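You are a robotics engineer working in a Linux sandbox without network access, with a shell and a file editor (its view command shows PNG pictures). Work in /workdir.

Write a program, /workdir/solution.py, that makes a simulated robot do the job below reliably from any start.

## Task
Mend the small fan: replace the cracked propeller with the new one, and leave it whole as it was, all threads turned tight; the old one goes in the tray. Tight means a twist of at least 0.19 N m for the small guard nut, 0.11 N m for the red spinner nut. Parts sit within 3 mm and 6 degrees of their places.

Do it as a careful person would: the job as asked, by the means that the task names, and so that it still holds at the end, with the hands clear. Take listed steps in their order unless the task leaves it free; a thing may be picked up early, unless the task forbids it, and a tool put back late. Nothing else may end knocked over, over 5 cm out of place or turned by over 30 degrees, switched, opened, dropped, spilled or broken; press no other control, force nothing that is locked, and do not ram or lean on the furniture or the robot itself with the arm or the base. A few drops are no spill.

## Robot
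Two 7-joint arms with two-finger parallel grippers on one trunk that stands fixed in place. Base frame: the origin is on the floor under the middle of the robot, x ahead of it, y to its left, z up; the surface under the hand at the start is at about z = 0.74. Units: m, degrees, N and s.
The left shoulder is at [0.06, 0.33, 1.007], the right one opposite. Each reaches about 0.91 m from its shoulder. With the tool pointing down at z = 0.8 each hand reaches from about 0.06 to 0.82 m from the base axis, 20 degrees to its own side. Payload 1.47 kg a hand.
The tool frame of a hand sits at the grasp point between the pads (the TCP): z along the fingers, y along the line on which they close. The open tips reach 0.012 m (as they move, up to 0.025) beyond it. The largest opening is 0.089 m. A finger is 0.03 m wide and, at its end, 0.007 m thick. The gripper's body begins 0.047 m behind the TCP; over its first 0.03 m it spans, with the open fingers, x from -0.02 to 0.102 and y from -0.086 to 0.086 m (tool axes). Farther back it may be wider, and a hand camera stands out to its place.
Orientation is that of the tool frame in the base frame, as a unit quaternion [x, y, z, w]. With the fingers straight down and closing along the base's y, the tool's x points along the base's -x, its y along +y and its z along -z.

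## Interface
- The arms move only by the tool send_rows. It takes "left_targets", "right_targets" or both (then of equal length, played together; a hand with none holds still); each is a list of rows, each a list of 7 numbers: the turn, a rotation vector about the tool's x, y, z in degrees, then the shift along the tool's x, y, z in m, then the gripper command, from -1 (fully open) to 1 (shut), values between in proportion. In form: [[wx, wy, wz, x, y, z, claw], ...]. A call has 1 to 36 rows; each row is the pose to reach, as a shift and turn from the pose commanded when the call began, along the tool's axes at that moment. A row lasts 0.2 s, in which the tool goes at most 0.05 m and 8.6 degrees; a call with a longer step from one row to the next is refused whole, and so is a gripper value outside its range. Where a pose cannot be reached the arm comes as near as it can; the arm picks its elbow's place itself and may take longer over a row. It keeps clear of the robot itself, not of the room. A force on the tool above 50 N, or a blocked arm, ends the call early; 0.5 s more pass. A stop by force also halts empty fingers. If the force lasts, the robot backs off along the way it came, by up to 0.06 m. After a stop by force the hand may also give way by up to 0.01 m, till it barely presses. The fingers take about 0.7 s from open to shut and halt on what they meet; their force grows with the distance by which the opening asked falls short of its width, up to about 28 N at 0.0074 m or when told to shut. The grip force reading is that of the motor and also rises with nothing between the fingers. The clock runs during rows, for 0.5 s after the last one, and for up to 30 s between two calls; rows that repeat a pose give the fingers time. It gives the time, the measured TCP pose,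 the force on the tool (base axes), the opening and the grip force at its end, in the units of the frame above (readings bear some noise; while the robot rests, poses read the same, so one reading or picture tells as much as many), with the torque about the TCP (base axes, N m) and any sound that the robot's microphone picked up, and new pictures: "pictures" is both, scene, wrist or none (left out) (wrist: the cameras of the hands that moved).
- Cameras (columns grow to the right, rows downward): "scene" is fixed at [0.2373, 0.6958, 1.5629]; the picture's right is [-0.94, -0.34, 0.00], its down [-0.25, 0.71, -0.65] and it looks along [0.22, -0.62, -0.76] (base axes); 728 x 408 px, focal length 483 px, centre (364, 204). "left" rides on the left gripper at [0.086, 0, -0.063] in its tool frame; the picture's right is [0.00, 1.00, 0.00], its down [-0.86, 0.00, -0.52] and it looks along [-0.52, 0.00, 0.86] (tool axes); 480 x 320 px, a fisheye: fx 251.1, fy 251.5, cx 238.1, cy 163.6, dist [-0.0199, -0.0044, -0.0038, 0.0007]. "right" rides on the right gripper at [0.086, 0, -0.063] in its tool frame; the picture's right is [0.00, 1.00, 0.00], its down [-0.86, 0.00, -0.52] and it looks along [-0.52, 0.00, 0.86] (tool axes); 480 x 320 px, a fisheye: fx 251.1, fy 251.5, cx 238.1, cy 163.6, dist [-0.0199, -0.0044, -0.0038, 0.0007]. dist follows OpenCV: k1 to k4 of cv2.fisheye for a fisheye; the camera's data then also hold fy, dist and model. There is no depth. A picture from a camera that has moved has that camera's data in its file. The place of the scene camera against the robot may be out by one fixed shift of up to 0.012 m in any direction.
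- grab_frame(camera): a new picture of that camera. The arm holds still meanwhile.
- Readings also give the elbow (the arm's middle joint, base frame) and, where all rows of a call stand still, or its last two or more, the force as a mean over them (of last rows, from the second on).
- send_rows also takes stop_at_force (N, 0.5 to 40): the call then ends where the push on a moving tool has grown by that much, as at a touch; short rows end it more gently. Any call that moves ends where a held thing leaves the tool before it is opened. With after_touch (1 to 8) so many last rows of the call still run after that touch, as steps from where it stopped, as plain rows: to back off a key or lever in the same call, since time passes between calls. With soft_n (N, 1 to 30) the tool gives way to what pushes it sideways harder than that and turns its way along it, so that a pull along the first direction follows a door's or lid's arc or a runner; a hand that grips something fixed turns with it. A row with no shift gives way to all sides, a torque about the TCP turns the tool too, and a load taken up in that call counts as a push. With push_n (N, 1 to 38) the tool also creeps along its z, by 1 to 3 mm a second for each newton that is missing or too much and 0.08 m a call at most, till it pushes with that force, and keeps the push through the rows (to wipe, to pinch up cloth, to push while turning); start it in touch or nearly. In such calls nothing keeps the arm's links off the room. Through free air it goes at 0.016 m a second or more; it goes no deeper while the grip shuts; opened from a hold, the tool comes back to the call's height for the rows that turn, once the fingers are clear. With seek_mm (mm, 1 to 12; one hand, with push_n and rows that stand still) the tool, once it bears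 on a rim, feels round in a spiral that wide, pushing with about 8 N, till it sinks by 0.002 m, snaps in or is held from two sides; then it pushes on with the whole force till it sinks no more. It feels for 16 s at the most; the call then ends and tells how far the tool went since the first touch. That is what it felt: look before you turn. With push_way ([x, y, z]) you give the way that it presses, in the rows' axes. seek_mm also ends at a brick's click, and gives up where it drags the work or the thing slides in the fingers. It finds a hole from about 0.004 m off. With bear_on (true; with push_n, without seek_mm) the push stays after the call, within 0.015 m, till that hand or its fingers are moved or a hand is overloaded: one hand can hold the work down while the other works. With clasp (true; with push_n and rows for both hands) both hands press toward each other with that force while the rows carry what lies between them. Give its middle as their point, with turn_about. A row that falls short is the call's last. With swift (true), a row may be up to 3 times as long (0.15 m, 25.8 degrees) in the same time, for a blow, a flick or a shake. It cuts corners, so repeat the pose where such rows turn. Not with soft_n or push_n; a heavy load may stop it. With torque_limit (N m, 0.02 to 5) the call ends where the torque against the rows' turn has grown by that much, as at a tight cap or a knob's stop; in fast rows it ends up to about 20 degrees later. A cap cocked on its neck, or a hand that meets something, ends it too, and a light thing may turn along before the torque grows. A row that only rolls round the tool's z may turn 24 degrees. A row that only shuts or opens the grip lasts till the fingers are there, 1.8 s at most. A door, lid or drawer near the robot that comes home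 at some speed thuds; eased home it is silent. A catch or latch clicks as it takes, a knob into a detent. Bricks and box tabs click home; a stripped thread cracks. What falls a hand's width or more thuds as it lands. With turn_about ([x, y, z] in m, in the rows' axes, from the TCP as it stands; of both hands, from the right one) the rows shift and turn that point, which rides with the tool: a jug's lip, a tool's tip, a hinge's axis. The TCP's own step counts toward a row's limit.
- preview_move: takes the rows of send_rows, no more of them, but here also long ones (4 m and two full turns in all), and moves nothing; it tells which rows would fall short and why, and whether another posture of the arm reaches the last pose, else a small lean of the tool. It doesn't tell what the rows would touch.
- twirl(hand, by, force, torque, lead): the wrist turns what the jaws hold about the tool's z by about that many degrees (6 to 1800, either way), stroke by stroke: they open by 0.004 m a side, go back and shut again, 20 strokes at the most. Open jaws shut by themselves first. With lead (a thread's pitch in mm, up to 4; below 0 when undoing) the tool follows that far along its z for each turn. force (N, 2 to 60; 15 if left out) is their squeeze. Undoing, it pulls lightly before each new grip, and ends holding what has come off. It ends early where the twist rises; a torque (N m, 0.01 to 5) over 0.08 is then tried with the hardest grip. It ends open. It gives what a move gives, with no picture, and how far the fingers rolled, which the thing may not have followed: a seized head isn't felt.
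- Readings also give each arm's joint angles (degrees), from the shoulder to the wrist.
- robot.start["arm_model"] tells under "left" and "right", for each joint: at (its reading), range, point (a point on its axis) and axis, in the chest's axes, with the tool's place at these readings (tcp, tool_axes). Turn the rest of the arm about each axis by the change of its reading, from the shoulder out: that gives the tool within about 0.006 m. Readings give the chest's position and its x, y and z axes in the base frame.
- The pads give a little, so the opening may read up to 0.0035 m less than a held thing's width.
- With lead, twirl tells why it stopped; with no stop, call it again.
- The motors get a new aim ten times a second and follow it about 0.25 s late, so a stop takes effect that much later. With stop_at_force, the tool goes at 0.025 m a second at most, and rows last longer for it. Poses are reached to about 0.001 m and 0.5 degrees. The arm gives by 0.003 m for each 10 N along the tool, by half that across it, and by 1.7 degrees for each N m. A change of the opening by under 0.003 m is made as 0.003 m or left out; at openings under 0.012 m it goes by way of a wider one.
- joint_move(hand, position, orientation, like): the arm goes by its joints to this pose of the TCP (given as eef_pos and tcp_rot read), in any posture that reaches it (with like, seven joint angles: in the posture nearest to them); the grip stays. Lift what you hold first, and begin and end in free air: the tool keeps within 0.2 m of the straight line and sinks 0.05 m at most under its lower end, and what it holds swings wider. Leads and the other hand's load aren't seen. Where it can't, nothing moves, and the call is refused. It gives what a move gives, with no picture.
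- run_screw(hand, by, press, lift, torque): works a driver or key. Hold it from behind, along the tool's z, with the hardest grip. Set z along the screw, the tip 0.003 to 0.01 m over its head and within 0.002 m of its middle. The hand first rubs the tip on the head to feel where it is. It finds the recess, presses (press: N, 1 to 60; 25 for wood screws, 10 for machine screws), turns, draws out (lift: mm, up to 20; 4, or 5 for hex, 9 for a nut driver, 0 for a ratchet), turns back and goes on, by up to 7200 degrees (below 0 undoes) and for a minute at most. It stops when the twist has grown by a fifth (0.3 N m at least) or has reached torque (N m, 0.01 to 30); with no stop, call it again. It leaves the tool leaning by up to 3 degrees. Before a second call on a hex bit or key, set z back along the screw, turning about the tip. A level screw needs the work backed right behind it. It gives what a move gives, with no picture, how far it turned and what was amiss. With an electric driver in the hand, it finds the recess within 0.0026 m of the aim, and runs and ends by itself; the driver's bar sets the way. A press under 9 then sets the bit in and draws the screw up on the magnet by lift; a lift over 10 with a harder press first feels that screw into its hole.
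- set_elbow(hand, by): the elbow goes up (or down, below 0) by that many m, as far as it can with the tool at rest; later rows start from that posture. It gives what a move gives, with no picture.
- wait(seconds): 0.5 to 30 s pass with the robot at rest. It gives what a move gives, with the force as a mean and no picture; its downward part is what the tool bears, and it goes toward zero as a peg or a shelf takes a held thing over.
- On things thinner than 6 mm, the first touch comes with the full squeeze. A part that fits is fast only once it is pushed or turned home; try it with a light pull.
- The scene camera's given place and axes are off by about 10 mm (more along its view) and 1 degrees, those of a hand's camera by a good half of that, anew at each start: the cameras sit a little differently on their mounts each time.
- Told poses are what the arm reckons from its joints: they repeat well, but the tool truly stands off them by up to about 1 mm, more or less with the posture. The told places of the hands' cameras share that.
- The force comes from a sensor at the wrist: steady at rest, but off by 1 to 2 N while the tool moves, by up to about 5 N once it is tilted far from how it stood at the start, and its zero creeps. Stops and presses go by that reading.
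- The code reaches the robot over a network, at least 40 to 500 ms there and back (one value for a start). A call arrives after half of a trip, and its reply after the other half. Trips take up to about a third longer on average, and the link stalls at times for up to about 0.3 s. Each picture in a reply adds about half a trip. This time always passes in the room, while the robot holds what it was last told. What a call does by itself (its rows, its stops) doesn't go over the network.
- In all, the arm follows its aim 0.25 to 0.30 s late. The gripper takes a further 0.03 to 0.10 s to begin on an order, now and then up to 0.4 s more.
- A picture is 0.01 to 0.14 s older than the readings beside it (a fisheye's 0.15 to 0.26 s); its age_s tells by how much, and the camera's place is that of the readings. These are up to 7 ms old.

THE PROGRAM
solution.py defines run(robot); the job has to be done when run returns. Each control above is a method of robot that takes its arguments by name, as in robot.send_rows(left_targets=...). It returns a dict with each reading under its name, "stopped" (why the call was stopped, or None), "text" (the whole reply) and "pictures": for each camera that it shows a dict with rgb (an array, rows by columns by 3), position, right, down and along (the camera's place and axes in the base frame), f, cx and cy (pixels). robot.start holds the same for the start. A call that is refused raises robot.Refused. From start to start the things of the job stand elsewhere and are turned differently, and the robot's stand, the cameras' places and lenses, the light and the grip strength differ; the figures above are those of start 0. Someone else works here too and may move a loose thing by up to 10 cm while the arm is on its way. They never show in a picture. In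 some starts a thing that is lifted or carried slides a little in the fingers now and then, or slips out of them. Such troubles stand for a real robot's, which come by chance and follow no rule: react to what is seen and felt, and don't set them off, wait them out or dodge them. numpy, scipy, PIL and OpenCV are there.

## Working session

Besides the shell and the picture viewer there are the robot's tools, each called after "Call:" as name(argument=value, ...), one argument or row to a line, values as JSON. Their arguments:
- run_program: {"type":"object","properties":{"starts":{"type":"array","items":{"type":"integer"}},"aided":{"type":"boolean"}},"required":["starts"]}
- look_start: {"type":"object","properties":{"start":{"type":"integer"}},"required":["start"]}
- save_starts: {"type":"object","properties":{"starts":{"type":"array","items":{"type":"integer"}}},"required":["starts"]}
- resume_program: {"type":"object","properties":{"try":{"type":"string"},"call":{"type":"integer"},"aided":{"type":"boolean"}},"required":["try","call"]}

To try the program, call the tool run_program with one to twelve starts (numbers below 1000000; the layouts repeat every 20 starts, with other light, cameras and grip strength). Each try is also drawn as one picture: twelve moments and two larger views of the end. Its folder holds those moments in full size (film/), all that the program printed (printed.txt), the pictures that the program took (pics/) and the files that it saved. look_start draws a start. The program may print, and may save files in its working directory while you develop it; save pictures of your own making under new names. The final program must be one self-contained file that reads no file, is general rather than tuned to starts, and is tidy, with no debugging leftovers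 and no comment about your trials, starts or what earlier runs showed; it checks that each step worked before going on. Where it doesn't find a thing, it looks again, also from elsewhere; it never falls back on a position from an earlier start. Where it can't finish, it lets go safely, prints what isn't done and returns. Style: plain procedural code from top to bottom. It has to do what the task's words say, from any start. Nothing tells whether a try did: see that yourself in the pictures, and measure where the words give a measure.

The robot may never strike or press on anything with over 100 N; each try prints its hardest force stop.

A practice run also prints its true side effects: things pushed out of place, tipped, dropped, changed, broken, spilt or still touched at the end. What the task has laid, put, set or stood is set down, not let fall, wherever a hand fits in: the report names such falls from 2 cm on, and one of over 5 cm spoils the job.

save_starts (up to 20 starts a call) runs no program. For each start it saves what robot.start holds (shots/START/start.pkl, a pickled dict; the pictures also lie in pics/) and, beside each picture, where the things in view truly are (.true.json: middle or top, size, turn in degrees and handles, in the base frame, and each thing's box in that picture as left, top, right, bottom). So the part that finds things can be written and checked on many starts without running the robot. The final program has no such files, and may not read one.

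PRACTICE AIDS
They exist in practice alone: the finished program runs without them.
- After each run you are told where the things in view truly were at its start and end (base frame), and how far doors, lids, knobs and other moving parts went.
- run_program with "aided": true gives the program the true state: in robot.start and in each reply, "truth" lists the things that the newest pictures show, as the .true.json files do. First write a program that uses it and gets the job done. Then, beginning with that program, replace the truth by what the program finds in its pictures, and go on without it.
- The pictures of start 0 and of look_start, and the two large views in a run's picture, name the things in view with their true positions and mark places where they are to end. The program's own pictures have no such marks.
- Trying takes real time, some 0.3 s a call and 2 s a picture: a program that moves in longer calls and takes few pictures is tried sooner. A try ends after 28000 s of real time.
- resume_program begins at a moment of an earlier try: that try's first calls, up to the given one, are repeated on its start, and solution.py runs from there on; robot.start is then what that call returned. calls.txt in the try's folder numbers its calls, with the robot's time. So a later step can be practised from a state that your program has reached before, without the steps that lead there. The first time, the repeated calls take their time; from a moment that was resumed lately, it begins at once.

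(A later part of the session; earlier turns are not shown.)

View /workdir/v/sheet_scene_0.png

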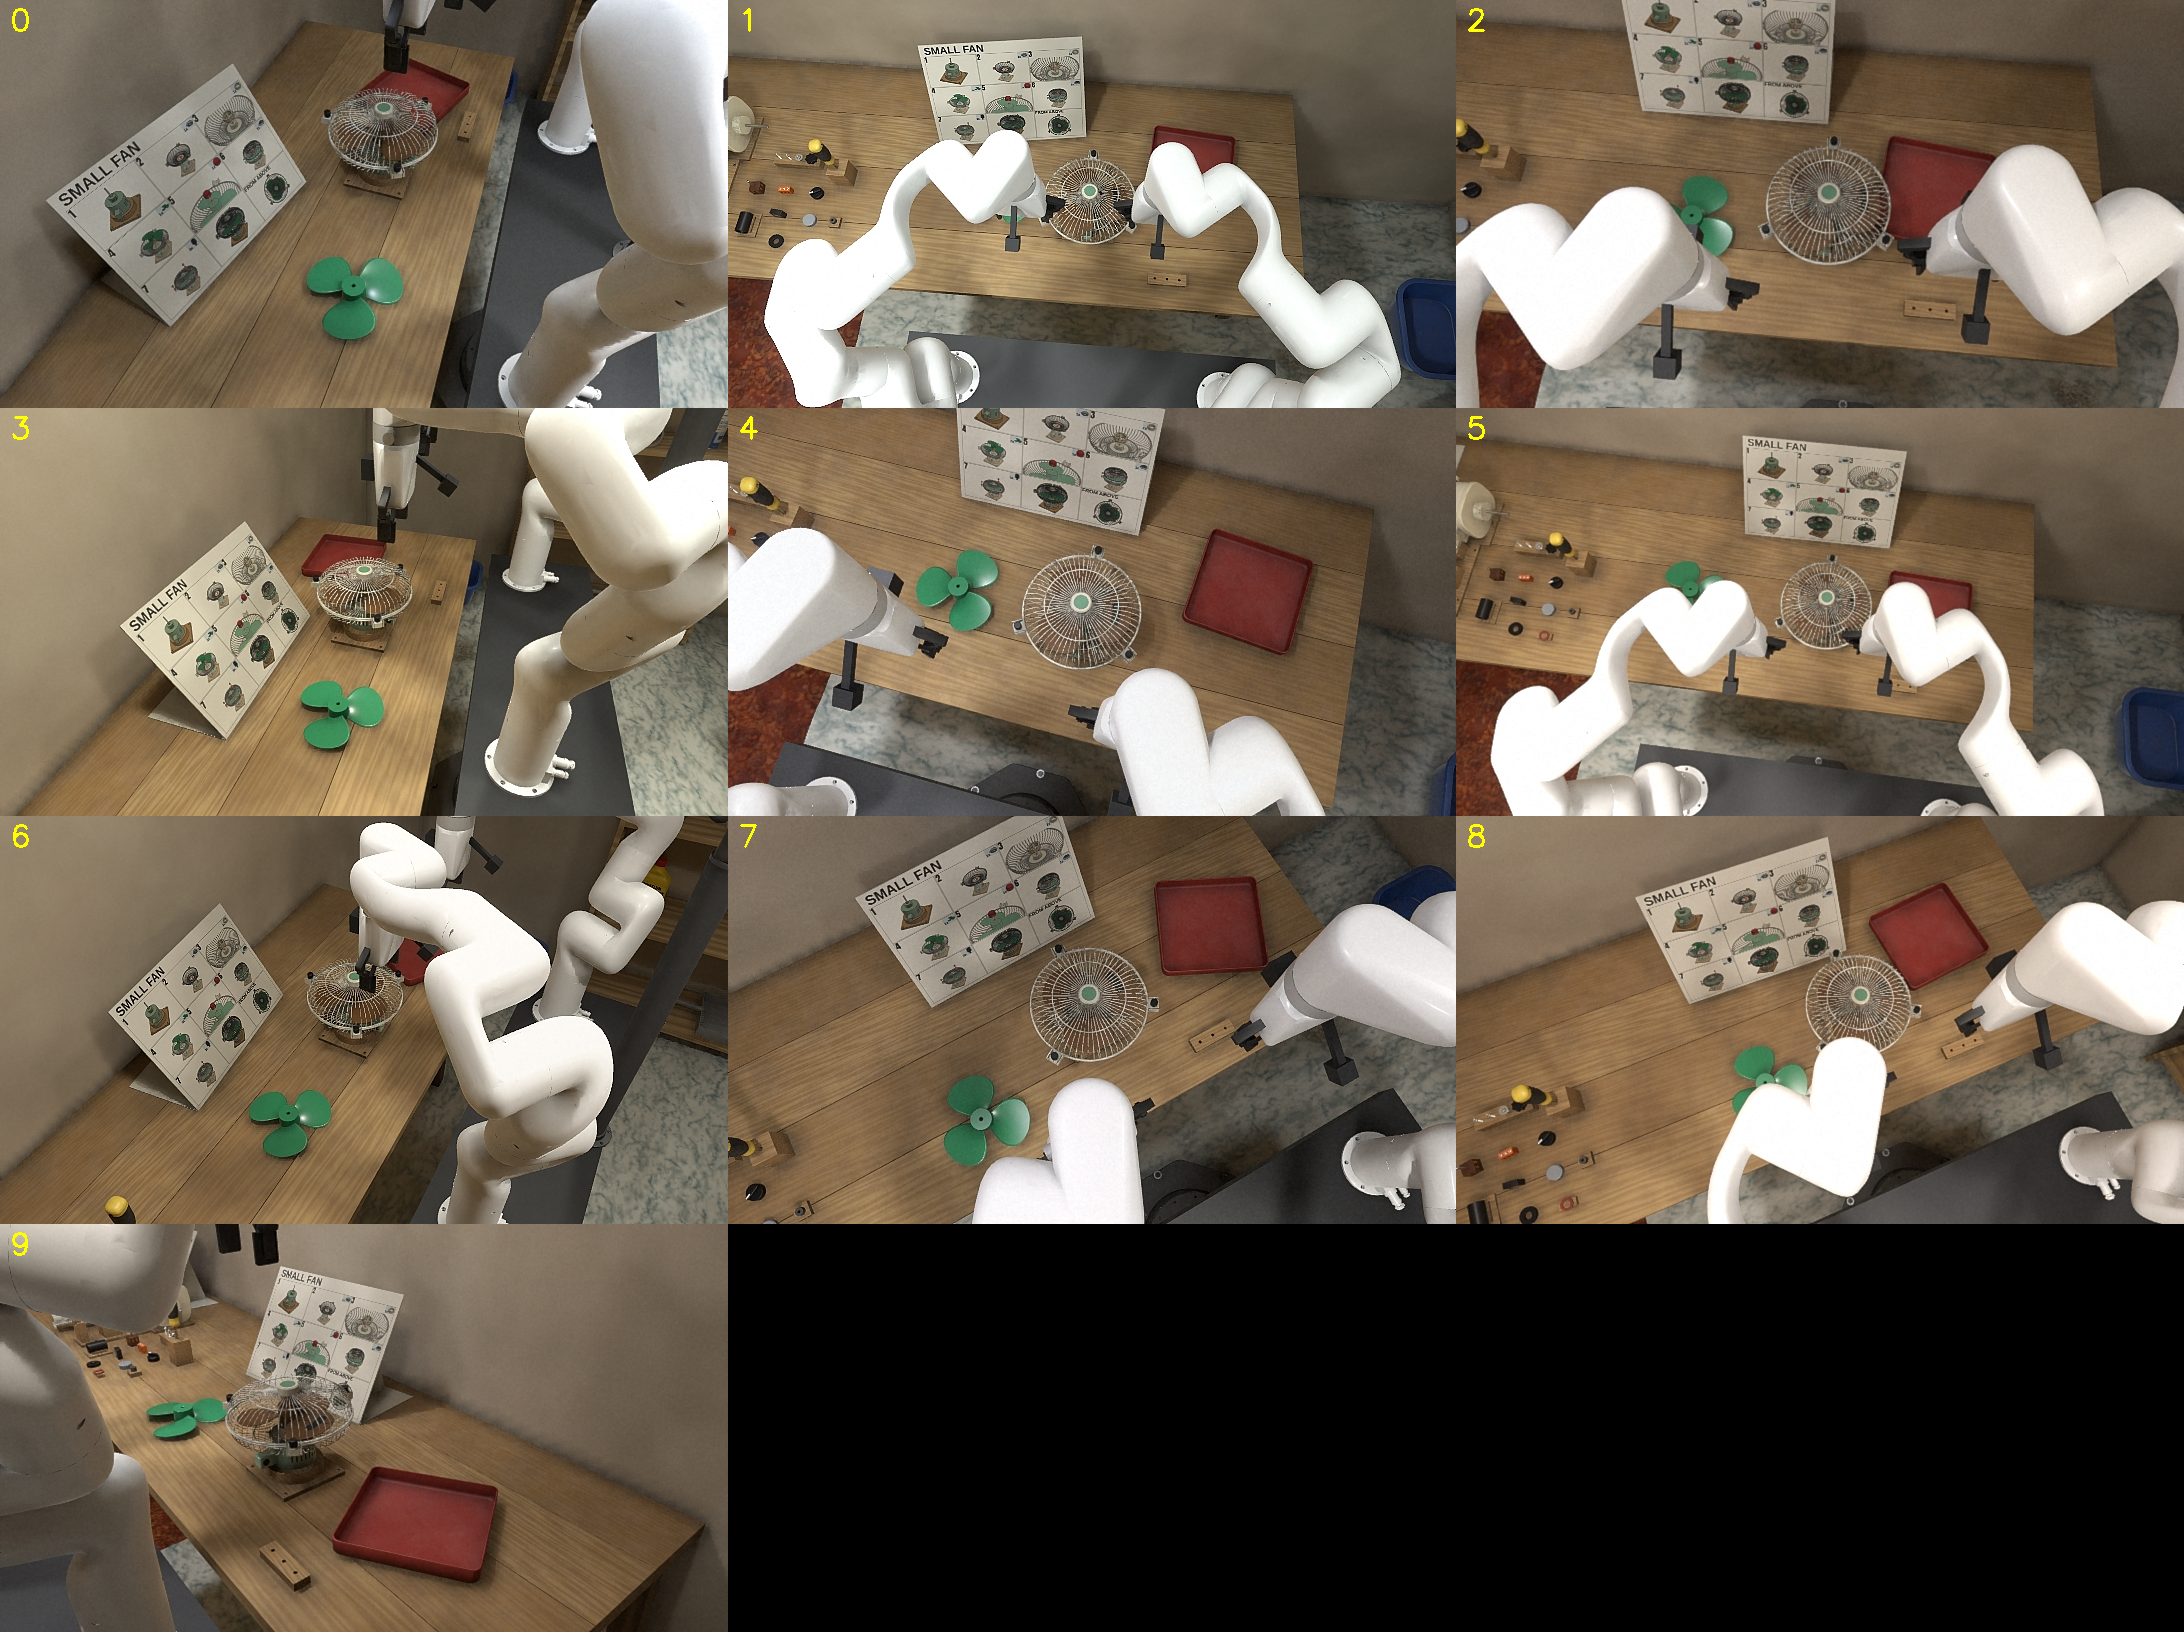

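View /workdir/v/sheet_scene_1.png

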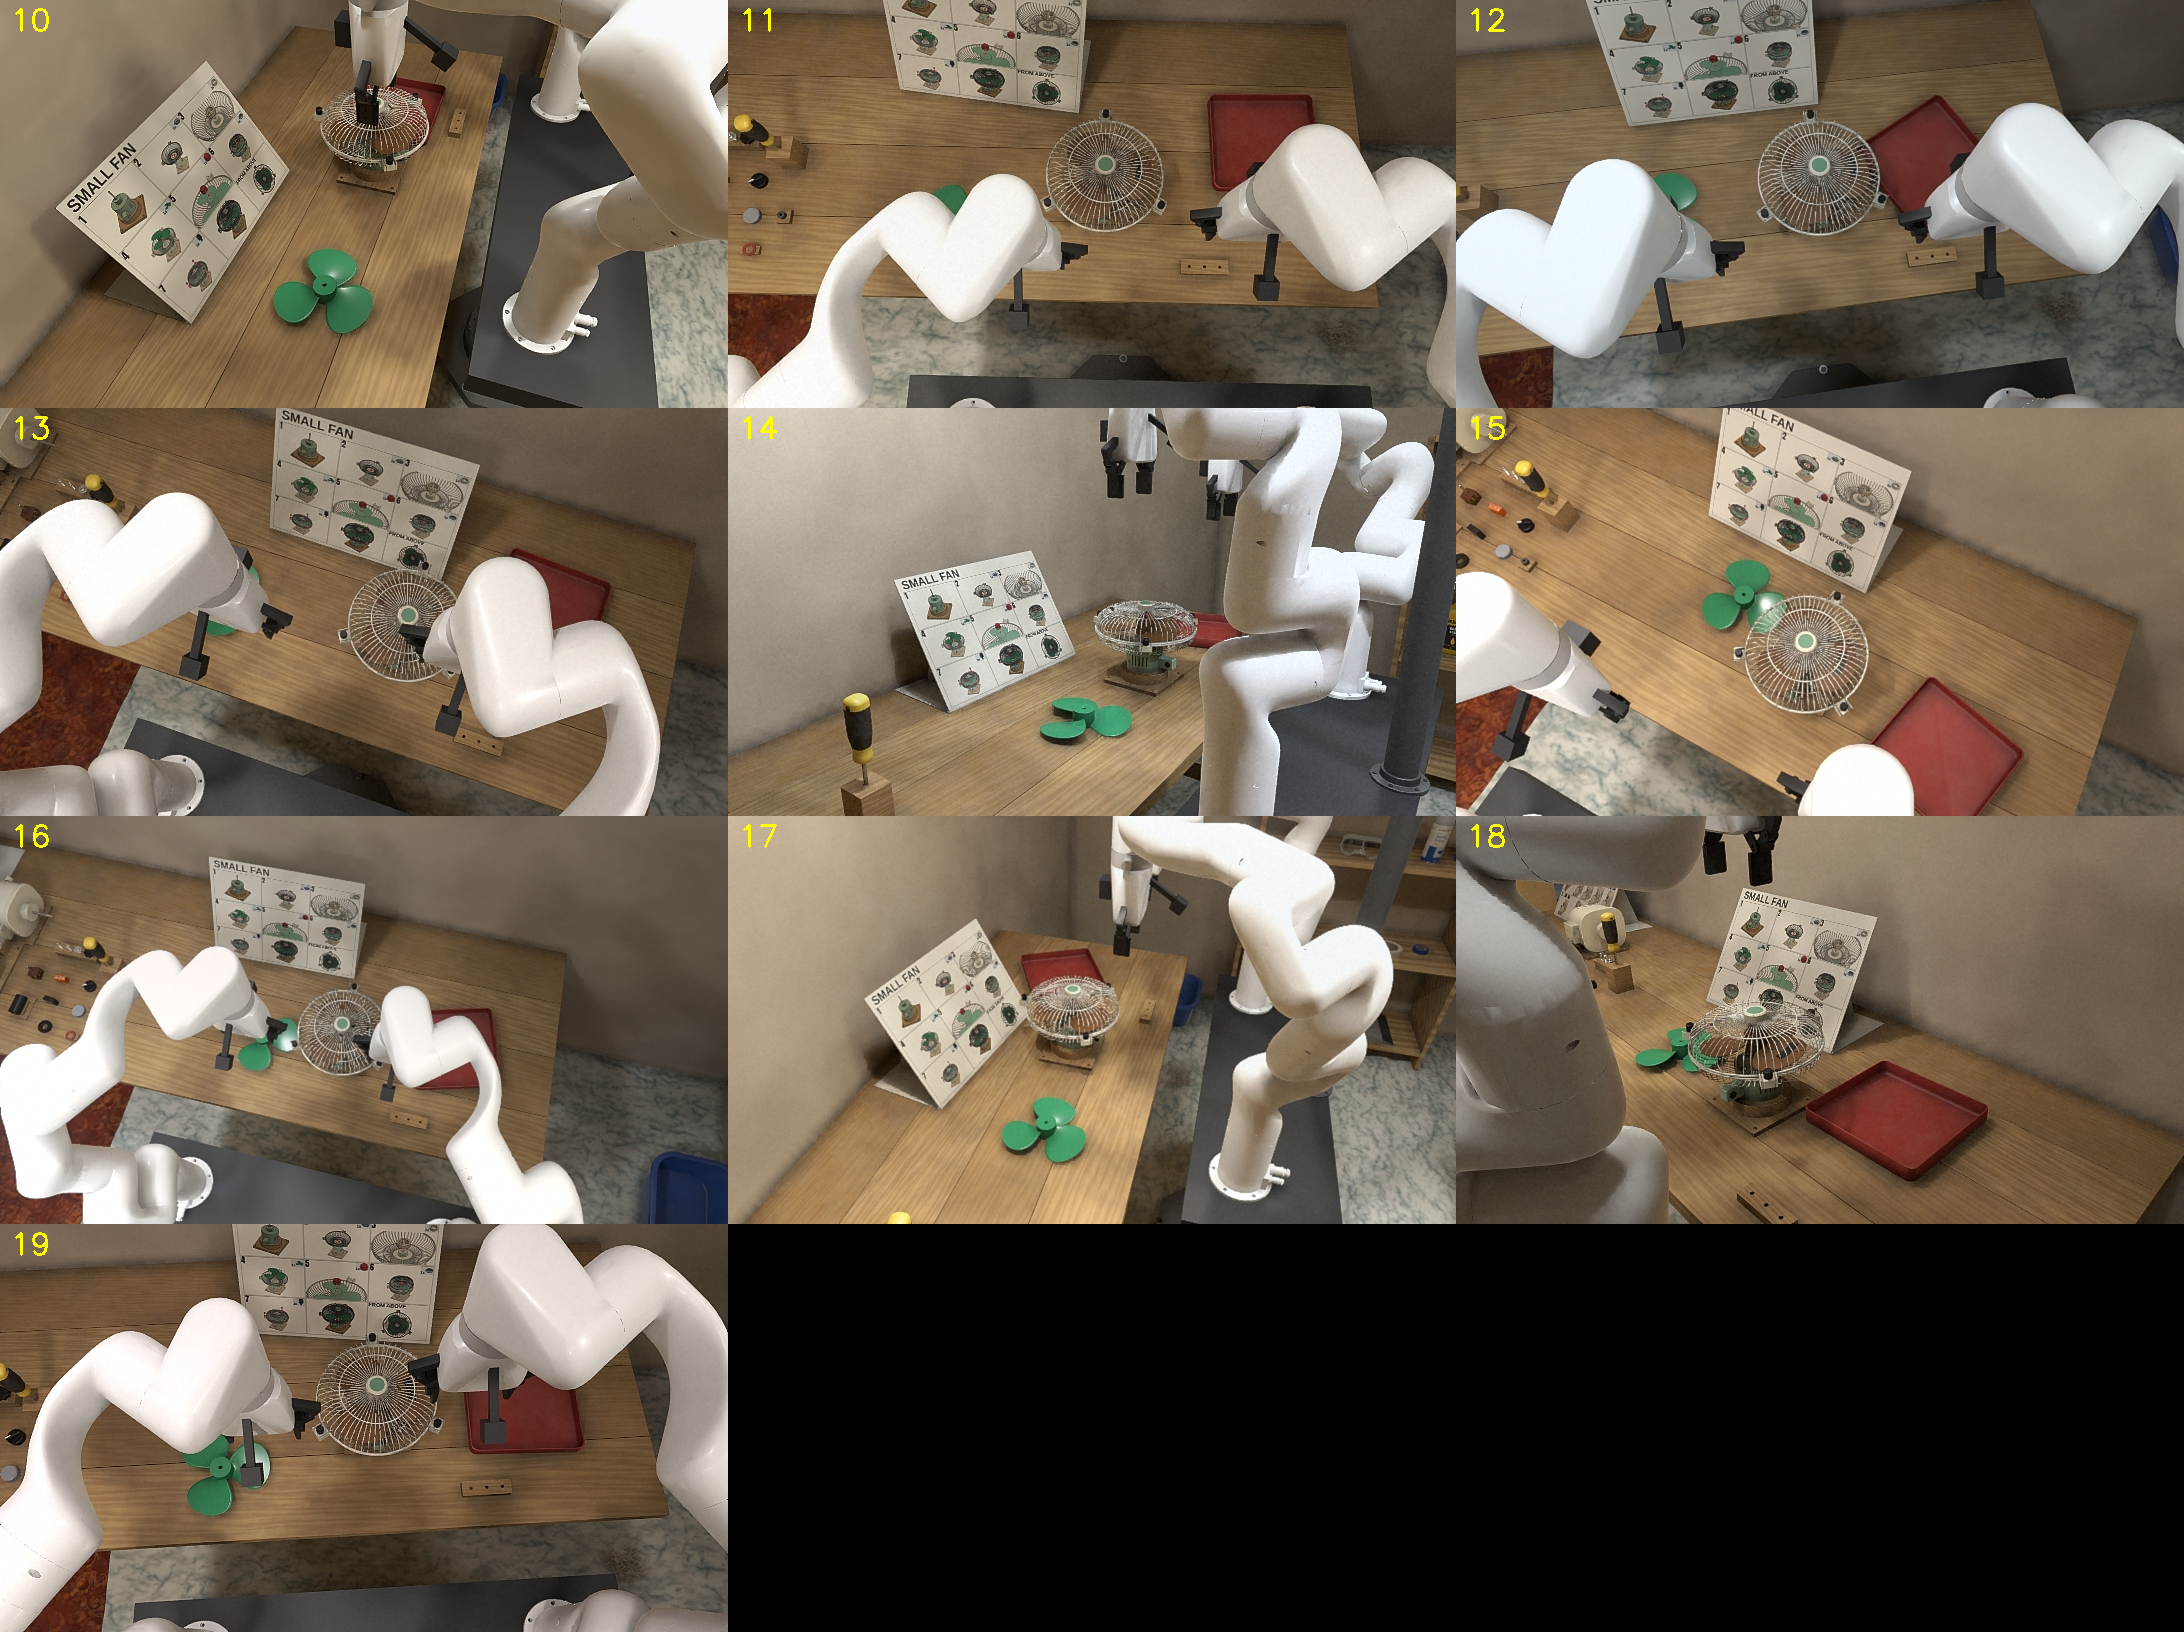

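```bash
cd /workdir; mkdir -p dev; cat > dev/lib.py <<'EOF'
import numpy as np, cv2, pickle
from scipy.spatial.transform import Rotation as Rot
S = {}
def note(r):
    S['r'] = r
    return r
def pose(h):
    r = S['r']
    return np.array(r[h + '_eef_pos'], float), Rot.from_quat(r[h + '_tcp_rot'])
def down(yaw=0, lean=0):
    return Rot.from_euler('z', yaw, degrees=True) * Rot.from_quat([0, 1, 0, 0]) * Rot.from_euler('y', lean, degrees=True)
def claw(w):
    return float(np.clip(1 - 2 * w / 0.089, -1, 1))
CL = {'left': -1.0, 'right': -1.0}
def send(h, rows, **k):
    return note(S['robot'].send_rows(**{h + '_targets': [[float(v) for v in r] for r in rows]}, **k))
def move(h, p, R=None, step=0.04, turn=8.0, hold=0, c=None, **k):
    if c is not None: CL[h] = c
    p0, R0 = pose(h)
    R = R0 if R is None else R
    d = R0.inv().apply(np.array(p, float) - p0)
    w = (R0.inv() * R).as_rotvec(degrees=True)
    n = int(max(1, np.ceil(np.linalg.norm(d) / step), np.ceil(np.linalg.norm(w) / turn)))
    if n + hold > 36:
        f = 30 / n
        move(h, p0 + (np.array(p) - p0) * f, R0 * Rot.from_rotvec(w * f, degrees=True), step, turn)
        return move(h, p, R, step, turn, hold, **k)
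    rows = [[*(w * (i + 1) / n), *(d * (i + 1) / n), CL[h]] for i in range(n)]
    rows += [rows[-1]] * hold
    return send(h, rows, **k)
def grip(h, c, n=1, **k):
    CL[h] = c
    return send(h, [[0, 0, 0, 0, 0, 0, c]] * n, **k)
def snap(h, name):
    r = S['robot'].grab_frame(camera=h)
    p = r['pictures'][h]
    pickle.dump({'pic': p, 'r': {k: v for k, v in S['r'].items() if k != 'pictures'}}, open(f'{name}.pkl', 'wb'))
    return p
def show(tag, h):
    r = S['r']
    print(tag, 't', r['time'], 'pos', r[h + '_eef_pos'], 'rot', r[h + '_tcp_rot'], 'F', r[h + '_wrist_force'], 'T', r[h + '_torque'], 'open', r[h + '_opening'], 'gf', r[h + '_gripper_force'], 'J', r[h + '_joint angles'], 'stop', r['stopped'])
    extra = [l for l in r['text'].split('\n') if not l.startswith(('time', 'left_', 'right_', 'chest'))]
    if extra: print('    ', extra)
def truth(name):
    return [t for t in S['r'].get('truth', []) if t['name'] == name]
def begin(robot):
    S['robot'] = robot
    note(robot.start)
EOF
cat > dev/mk.sh <<'EOF'
#!/bin/bash
cat /workdir/dev/lib.py /workdir/dev/$1.py > /workdir/solution.py
EOF
chmod +x dev/mk.sh
cat > dev/e1.py <<'EOF'
def run(robot):
    begin(robot)
    print(robot.start.get('truth'))
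    C = np.array([0.455, -0.07, 0])
    L, R = 'left', 'right'
    move(L, [0.35, 0.3, 1.1], down(0)); show('L', L)
    r = S['robot'].grab_frame(camera='left'); print({k: v for k, v in r.items() if k != 'pictures'})
    # board
    move(L, [0.6, 0.22, 1.0], down(0, 10), hold=2); show('board', L); snap(L, 'b0')
    move(L, [0.63, 0.12, 1.03], down(0, 10), hold=2); show('board', L); snap(L, 'b1')
    move(L, [0.63, 0.22, 0.96], down(0, 10), hold=2); show('board', L); snap(L, 'b2')
    move(L, [0.63, 0.30, 0.96], down(0, 10), hold=2); show('board', L); snap(L, 'b3')
    # prop
    move(L, [0.4, 0.251, 0.9], down(0), hold=2); show('prop', L); snap(L, 'p0')
    move(L, [0.45, 0.251, 0.80], down(0), hold=2); show('prop', L); snap(L, 'p1')
    move(L, [0.47, 0.251, 0.80], down(0, 20), hold=2); show('prop', L); snap(L, 'p2')
    move(L, [0.35, 0.3, 1.1], down(0))
    # fan
    move(R, [0.455, -0.07, 1.05], down(0), hold=2); show('fan', R); snap(R, 'f0')
    move(R, [0.455, -0.07, 0.96], down(0), hold=2); show('fan', R); snap(R, 'f1')
    move(R, [0.392, -0.18, 0.96], down(0), hold=2); show('fan', R); snap(R, 'f2')
    move(R, [0.392, -0.19, 0.93], down(60), hold=2); show('fan', R); snap(R, 'f3')
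    move(R, [0.37, -0.22, 0.91], down(60), hold=2); show('fan', R); snap(R, 'f4')
    move(R, [0.37, -0.22, 0.98], down(0), hold=2); show('fan', R)
    move(R, [0.29, -0.28, 0.95], down(0), hold=2); show('blk', R); snap(R, 'k0')
    move(R, [0.29, -0.28, 0.82], down(0), hold=2); show('blk', R); snap(R, 'k1')
    move(R, [0.29, -0.28, 1.0], down(0), hold=2)
EOF
dev/mk.sh e1
```

```text
(no output)
```

Call:
run_program(
  starts=[0],
  aided=true,
)

```text
start 0: the program ran to its end; ended at 40 s after 33 calls; force stops 0; side effects: none; picture: runs/002_start0/film.png
truly, at the start (base frame, m): new propeller middle [0.4, 0.251, 0.757], turned -138.0 degrees; small front guard middle [0.465, -0.07, 0.9], turned -90.0 degrees; small rear guard middle [0.465, -0.07, 0.855], turned -90.0 degrees; small guard nut middle [0.455, -0.07, 0.842], turned -90.0 degrees; red spinner nut middle [0.455, -0.07, 0.9], turned -90.0 degrees; black guard pin middle [0.582, -0.07, 0.876], turned -90.0 degrees; black guard pin middle [0.391, 0.04, 0.876], turned -90.0 degrees; black guard pin middle [0.392, -0.18, 0.876], turned -90.0 degrees; cracked propeller middle [0.455, -0.08, 0.874], turned -90.0 degrees; guard scrap top [0.458, -0.363, 0.744], turned -109.0 degrees
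truly, at the end (base frame, m): new propeller middle [0.4, 0.251, 0.757], turned -138.0 degrees; small front guard middle [0.465, -0.07, 0.9], turned -90.0 degrees; small rear guard middle [0.465, -0.07, 0.855], turned -90.0 degrees; small guard nut middle [0.455, -0.07, 0.842], turned -90.0 degrees; red spinner nut middle [0.455, -0.07, 0.9], turned -90.0 degrees; black guard pin middle [0.582, -0.07, 0.876], turned -90.0 degrees; black guard pin middle [0.391, 0.04, 0.876], turned -90.0 degrees; black guard pin middle [0.392, -0.18, 0.876], turned -90.0 degrees; cracked propeller middle [0.455, -0.08, 0.874], turned -90.0 degrees; guard scrap top [0.458, -0.363, 0.744], turned -109.0 degrees; tray middle [0.458, -0.363, 0.755], turned -109.0 degrees
-0.01] open 0.0888 gf 0.0 J [1.0, 4.3, 10.3, 143.6, -1.4, 32.2, -167.4] stop None
     ["left joints allow a turn about the tool's z of: [10.0, -340.0]"]
prop t 17.5 pos [0.4702, 0.251, 0.8003] rot [0.001, 0.985, -0.001, -0.173] F [-0.1, -0.1, -0.1] T [0.02, -0.01, -0.01] open 0.0888 gf 0.0 J [-0.1, 19.5, 9.9, 119.9, 0.1, 60.5, -170.3] stop None
     ["left joints allow a turn about the tool's z of: [10.0, -360.0]"]
fan t 22.5 pos [0.4555, -0.0704, 1.0497] rot [0.0, 1.0, 0.0, 0.0] F [0.1, 0.1, -0.2] T [-0.03, 0.02, 0.0] open 0.0888 gf 0.1 J [71.6, -1.6, -37.7, 104.8, -1.0, 76.5, -145.9] stop None
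     ["right joints allow a turn about the tool's z of: [320.0, -30.0]"]
fan t 24.4 pos [0.4543, -0.0703, 0.96] rot [0.0, 1.0, 0.0, 0.0] F [0.1, 0.0, -0.2] T [0.01, 0.03, 0.0] open 0.0888 gf 0.0 J [69.8, 1.2, -36.7, 117.0, 0.8, 62.0, -147.2] stop None
     ["right joints allow a turn about the tool's z of: [320.0, -20.0]"]
fan t 26.6 pos [0.3919, -0.18, 0.9599] rot [0.0, 1.0, 0.0, 0.0] F [0.1, 0.1, -0.2] T [-0.02, 0.03, 0.0] open 0.0888 gf 0.0 J [65.3, -25.2, -36.9, 137.5, -16.5, 64.0, -141.5] stop None
     ["right joints allow a turn about the tool's z of: [340.0, -70.0]"]
fan t 29.5 pos [0.3921, -0.1891, 0.9304] rot [-0.498, 0.867, 0.001, 0.0] F [0.0, 0.0, -0.2] T [0.0, 0.01, 0.0] open 0.0888 gf 0.0 J [102.9, -56.4, -65.0, 137.8, -49.9, 79.9, -175.2] stop None
     ["right joints allow a turn about the tool's z of: [360.0, -10.0]"]
fan t 31.2 pos [0.3703, -0.22, 0.9101] rot [-0.502, 0.865, -0.003, 0.001] F [0.1, 0.0, -0.3] T [0.0, 0.02, 0.0] open 0.0888 gf 0.1 J [96.3, -63.3, -63.6, 144.9, -54.2, 82.1, -175.3] stop None
     ["right joints allow a turn about the tool's z of: [360.0, -10.0]"]
fan t 34.2 pos [0.3702, -0.2203, 0.9797] rot [0.001, 1.0, 0.001, 0.0] F [0.0, -0.1, -0.1] T [0.01, 0.0, 0.0] open 0.0888 gf 0.1 J [86.8, -51.6, -51.5, 138.5, -38.2, 81.8, -124.8] stop None
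     ["right joints allow a turn about the tool's z of: [340.0, -90.0]"]
blk t 35.9 pos [0.2901, -0.2802, 0.9508] rot [0.0, 1.0, 0.001, 0.0] F [0.2, 0.2, -0.1] T [-0.03, 0.04, 0.0] open 0.0888 gf 0.0 J [70.3, -70.9, -42.2, 155.4, -39.4, 89.6, -126.0] stop None
     ["right joints allow a turn about the tool's z of: [360.0, -80.0]"]
blk t 38.0 pos [0.289, -0.2804, 0.8195] rot [0.0, 1.0, 0.0, -0.003] F [0.2, 0.1, -0.2] T [-0.02, 0.04, 0.0] open 0.0888 gf 0.0 J [67.7, -64.5, -66.2, 168.6, -61.6, 69.7, -123.5] stop None
     ["right joints allow a turn about the tool's z of: [360.0, -60.0]"]
```

```bash
cd /workdir; ls runs/002_start0 runs/002_start0/pics | head -60; head -c 5000 runs/002_start0/printed.txt; cat > dev/sheet.py <<'EOF'
import sys,pickle,cv2,numpy as np
out,scale,n=sys.argv[1],float(sys.argv[2]),int(sys.argv[3])
ims=[]
for f in sys.argv[4:]:
    im=pickle.load(open(f,'rb'))['pic']['rgb'][...,::-1] if f.endswith('pkl') else cv2.imread(f)
    im=cv2.resize(im,None,fx=scale,fy=scale,interpolation=cv2.INTER_CUBIC)
    cv2.putText(im,f.split('/')[-1][:-4],(10,25),0,0.7,(0,255,255),2)
    ims.append(im)
H=max(i.shape[0] for i in ims);W=max(i.shape[1] for i in ims)
ims=[cv2.copyMakeBorder(i,0,H-i.shape[0],0,W-i.shape[1],0) for i in ims]
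while len(ims)%n: ims.append(ims[0]*0)
cv2.imwrite(out,np.vstack([np.hstack(ims[i:i+n]) for i in range(0,len(ims),n)]))
EOF
cd runs/002_start0; python3 ../../dev/sheet.py ../../v/a.png 2 2 b0.pkl b1.pkl b2.pkl b3.pkl;  python3 ../../dev/sheet.py ../../v/b.png 2 2 p0.pkl p1.pkl p2.pkl k1.pkl;python3 ../../dev/sheet.py ../../v/c.png 2 2 f0.pkl f1.pkl f2.pkl f3.pkl f4.pkl k0.pkl
```

```text
runs/002_start0:
b0.pkl
b1.pkl
b2.pkl
b3.pkl
calls.txt
f0.pkl
f1.pkl
f2.pkl
f3.pkl
f4.pkl
film
film.png
k0.pkl
k1.pkl
p0.pkl
p1.pkl
p2.pkl
pics
printed.txt
solution.py

runs/002_start0/pics:
000_left.json
000_left.png
000_right.json
000_right.png
000_scene.json
000_scene.png
002_left.json
002_left.png
004_left.json
004_left.png
007_left.json
007_left.png
009_left.json
009_left.png
012_left.json
012_left.png
014_left.json
014_left.png
016_left.json
016_left.png
019_left.json
019_left.png
022_right.json
022_right.png
025_right.json
025_right.png
027_right.json
027_right.png
030_right.json
030_right.png
032_right.json
032_right.png
036_right.json
036_right.png
038_right.json
038_right.png
[{'name': 'new propeller', 'centre': [0.4, 0.251, 0.757], 'size': [0.174, 0.185, 0.034], 'yaw': -138.0, 'tilt': 0, 'foot_top_z': [0.74, 0.774]}, {'name': 'small front guard', 'centre': [0.465, -0.07, 0.9], 'size': [0.246, 0.254, 0.06], 'yaw': -90.0, 'tilt': 0, 'foot_top_z': [0.87, 0.93]}, {'name': 'small rear guard', 'centre': [0.465, -0.07, 0.855], 'size': [0.25, 0.254, 0.045], 'yaw': -90.0, 'tilt': 0, 'foot_top_z': [0.832, 0.877]}, {'name': 'small guard nut', 'centre': [0.455, -0.07, 0.842], 'size': [0.048, 0.05, 0.014], 'yaw': -90.0, 'tilt': 0, 'foot_top_z': [0.835, 0.849]}, {'name': 'red spinner nut', 'centre': [0.455, -0.07, 0.9], 'size': [0.029, 0.03, 0.018], 'yaw': -90.0, 'tilt': 0, 'foot_top_z': [0.891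, 0.909]}, {'name': 'black guard pin', 'centre': [0.582, -0.07, 0.876], 'size': [0.015, 0.015, 0.026], 'yaw': -90.0, 'tilt': 0, 'foot_top_z': [0.863, 0.888]}, {'name': 'black guard pin', 'centre': [0.391, 0.04, 0.876], 'size': [0.015, 0.015, 0.026], 'yaw': -90.0, 'tilt': 0, 'foot_top_z': [0.863, 0.888]}, {'name': 'black guard pin', 'centre': [0.392, -0.18, 0.876], 'size': [0.015, 0.015, 0.026], 'yaw': -90.0, 'tilt': 0, 'foot_top_z': [0.863, 0.888]}, {'name': 'cracked propeller', 'centre': [0.455, -0.08, 0.874], 'size': [0.174, 0.185, 0.034], 'yaw': -90.0, 'tilt': 0, 'foot_top_z': [0.857, 0.891]}, {'name': 'guard scrap', 'top': [0.458, -0.363, 0.744], 'size': [0.229, 0.219], 'yaw': -109.0}]
L t 1.9 pos [0.3502, 0.3002, 1.0996] rot [0.0, 1.0, -0.001, 0.0] F [0.0, 0.2, -0.1] T [-0.02, 0.0, 0.0] open 0.0888 gf 0.1 J [40.8, -40.0, -22.6, 126.2, -14.2, 91.4, -157.2] stop None
     ["left joints allow a turn about the tool's z of: [90.0, -360.0]"]
{'stopped': None, 'text': 'taken', 'taken': '', 'truth': [{'name': 'new propeller', 'centre': [0.4, 0.251, 0.757], 'size': [0.174, 0.185, 0.034], 'yaw': -138.0, 'tilt': 0, 'foot_top_z': [0.74, 0.774]}, {'name': 'small front guard', 'centre': [0.465, -0.07, 0.9], 'size': [0.246, 0.254, 0.06], 'yaw': -90.0, 'tilt': 0, 'foot_top_z': [0.87, 0.93]}, {'name': 'small rear guard', 'centre': [0.465, -0.07, 0.855], 'size': [0.25, 0.254, 0.045], 'yaw': -90.0, 'tilt': 0, 'foot_top_z': [0.832, 0.877]}, {'name': 'small guard nut', 'centre': [0.455, -0.07, 0.842], 'size': [0.048, 0.05, 0.014], 'yaw': -90.0, 'tilt': 0, 'foot_top_z': [0.835, 0.849]}, {'name': 'red spinner nut', 'centre': [0.455, -0.07, 0.9], 'size': [0.029, 0.03, 0.018], 'yaw': -90.0, 'tilt': 0, 'foot_top_z': [0.891, 0.909]}, {'name': 'black guard pin', 'centre': [0.582, -0.07, 0.876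], 'size': [0.015, 0.015, 0.026], 'yaw': -90.0, 'tilt': 0, 'foot_top_z': [0.863, 0.888]}, {'name': 'black guard pin', 'centre': [0.391, 0.04, 0.876], 'size': [0.015, 0.015, 0.026], 'yaw': -90.0, 'tilt': 0, 'foot_top_z': [0.863, 0.888]}, {'name': 'black guard pin', 'centre': [0.392, -0.18, 0.876], 'size': [0.015, 0.015, 0.026], 'yaw': -90.0, 'tilt': 0, 'foot_top_z': [0.863, 0.888]}, {'name': 'cracked propeller', 'centre': [0.455, -0.08, 0.874], 'size': [0.174, 0.185, 0.034], 'yaw': -90.0, 'tilt': 0, 'foot_top_z': [0.857, 0.891]}, {'name': 'guard scrap', 'top': [0.458, -0.363, 0.744], 'size': [0.229, 0.219], 'yaw': -109.0}, {'name': 'yellow cross screwdriver', 'centre': [0.519, 0.625, 0.848], 'size': [0.204, 0.034, 0.031], 'yaw': 83.0, 'tilt': 86, 'foot_top_z': [0.745, 0.951], 'handles': [[0.519, 0.621, 0.904]]}]}
board t 4.9 pos [0.6003, 0.2196, 1.0001] rot [0.001, 0.996, 0.002, -0.088] F [0.2, -0.2, 0.0] T [0.03, 0.02, 0.0] open 0.0888 gf 0.1 J [27.9, 25.8, -23.1, 77.6, 10.7, 88.7, -175.4] stop None
     ["left joints allow a turn about the tool's z of: [0.0, -360.0]"]
board t 6.8 pos [0.6297, 0.1205, 1.0304] rot [0.001, 0.996, -0.002, -0.086] F [0.0, 0.1, -0.4] T [-0.01, 0.01, 0.0] open 0.0888 gf 0.0 J [26.8, 42.3, -17.7, 45.6, 14.5, 102.9, -165.5] stop None
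     ["left joints allow a turn about the tool's z of: [10.0, -350.0]"]
board t 9.0 pos [0.6294, 0.2197, 0.9603] rot [0.001, 0.996, 0.002, -0.087] F [0.1, -0.5, 0.1] T [0.07, 0.02, -0.02] open 0.0888 gf 0.1 J [23.3, 32.4, -18.9, 73.7, 10.9, 85.6, -175.6] stop None
     ["left joints allow a turn about the tool's z of: [0.0, -360.0]"]
board t 10.9 pos [0.63, 0.2998, 0.9602] rot [-0.002, 0.996, 0.0, -0.087] F [-0.1, -0.3, -0.3] T [0.05, 0.0, -0.01] open 0.0888 gf 0.1 J [-1.6, 29.2, 6.1, 77.1, -2.4, 83.9, -175.2] stop None
     ["left joints allow a turn about the tool's z of: [0.0, -360.0]"]
prop t 13.6 pos [0.3996, 0.2513, 0.8997] rot [-0.001, 1.0, -0.002, 0.0] F [0.2, 0.0, -0.2] T [-0.01, 0.03, -0.01] open 0.0888 gf 0.1 J [2.2, -18.7, 10.5, 147.3, 4.6, 51.1, -170.6] stop None
     ["left joints allow a turn about the tool's z of: [10.0, -360.0]"]
prop t 15.5 pos [0.4497, 0.2512, 0.8001] rot [-0.001, 1.0, 0.0, 0.0] F [0.2, 0.1, -0.2] T [-0.01, 0.04, -0.01] open 0.0888 gf 0.0 J [1.0, 4.3, 10.3, 143.6, -1.4, 32.2, -167.4] stop None
     ["left joints allow a turn about the tool's z of: [10.0, -340.0]"]
prop t 17.5 pos [0.4702, 0.251, 0.8003] rot [0.001, 0.985, -0.001, -0.173] F [-0.1, 
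```

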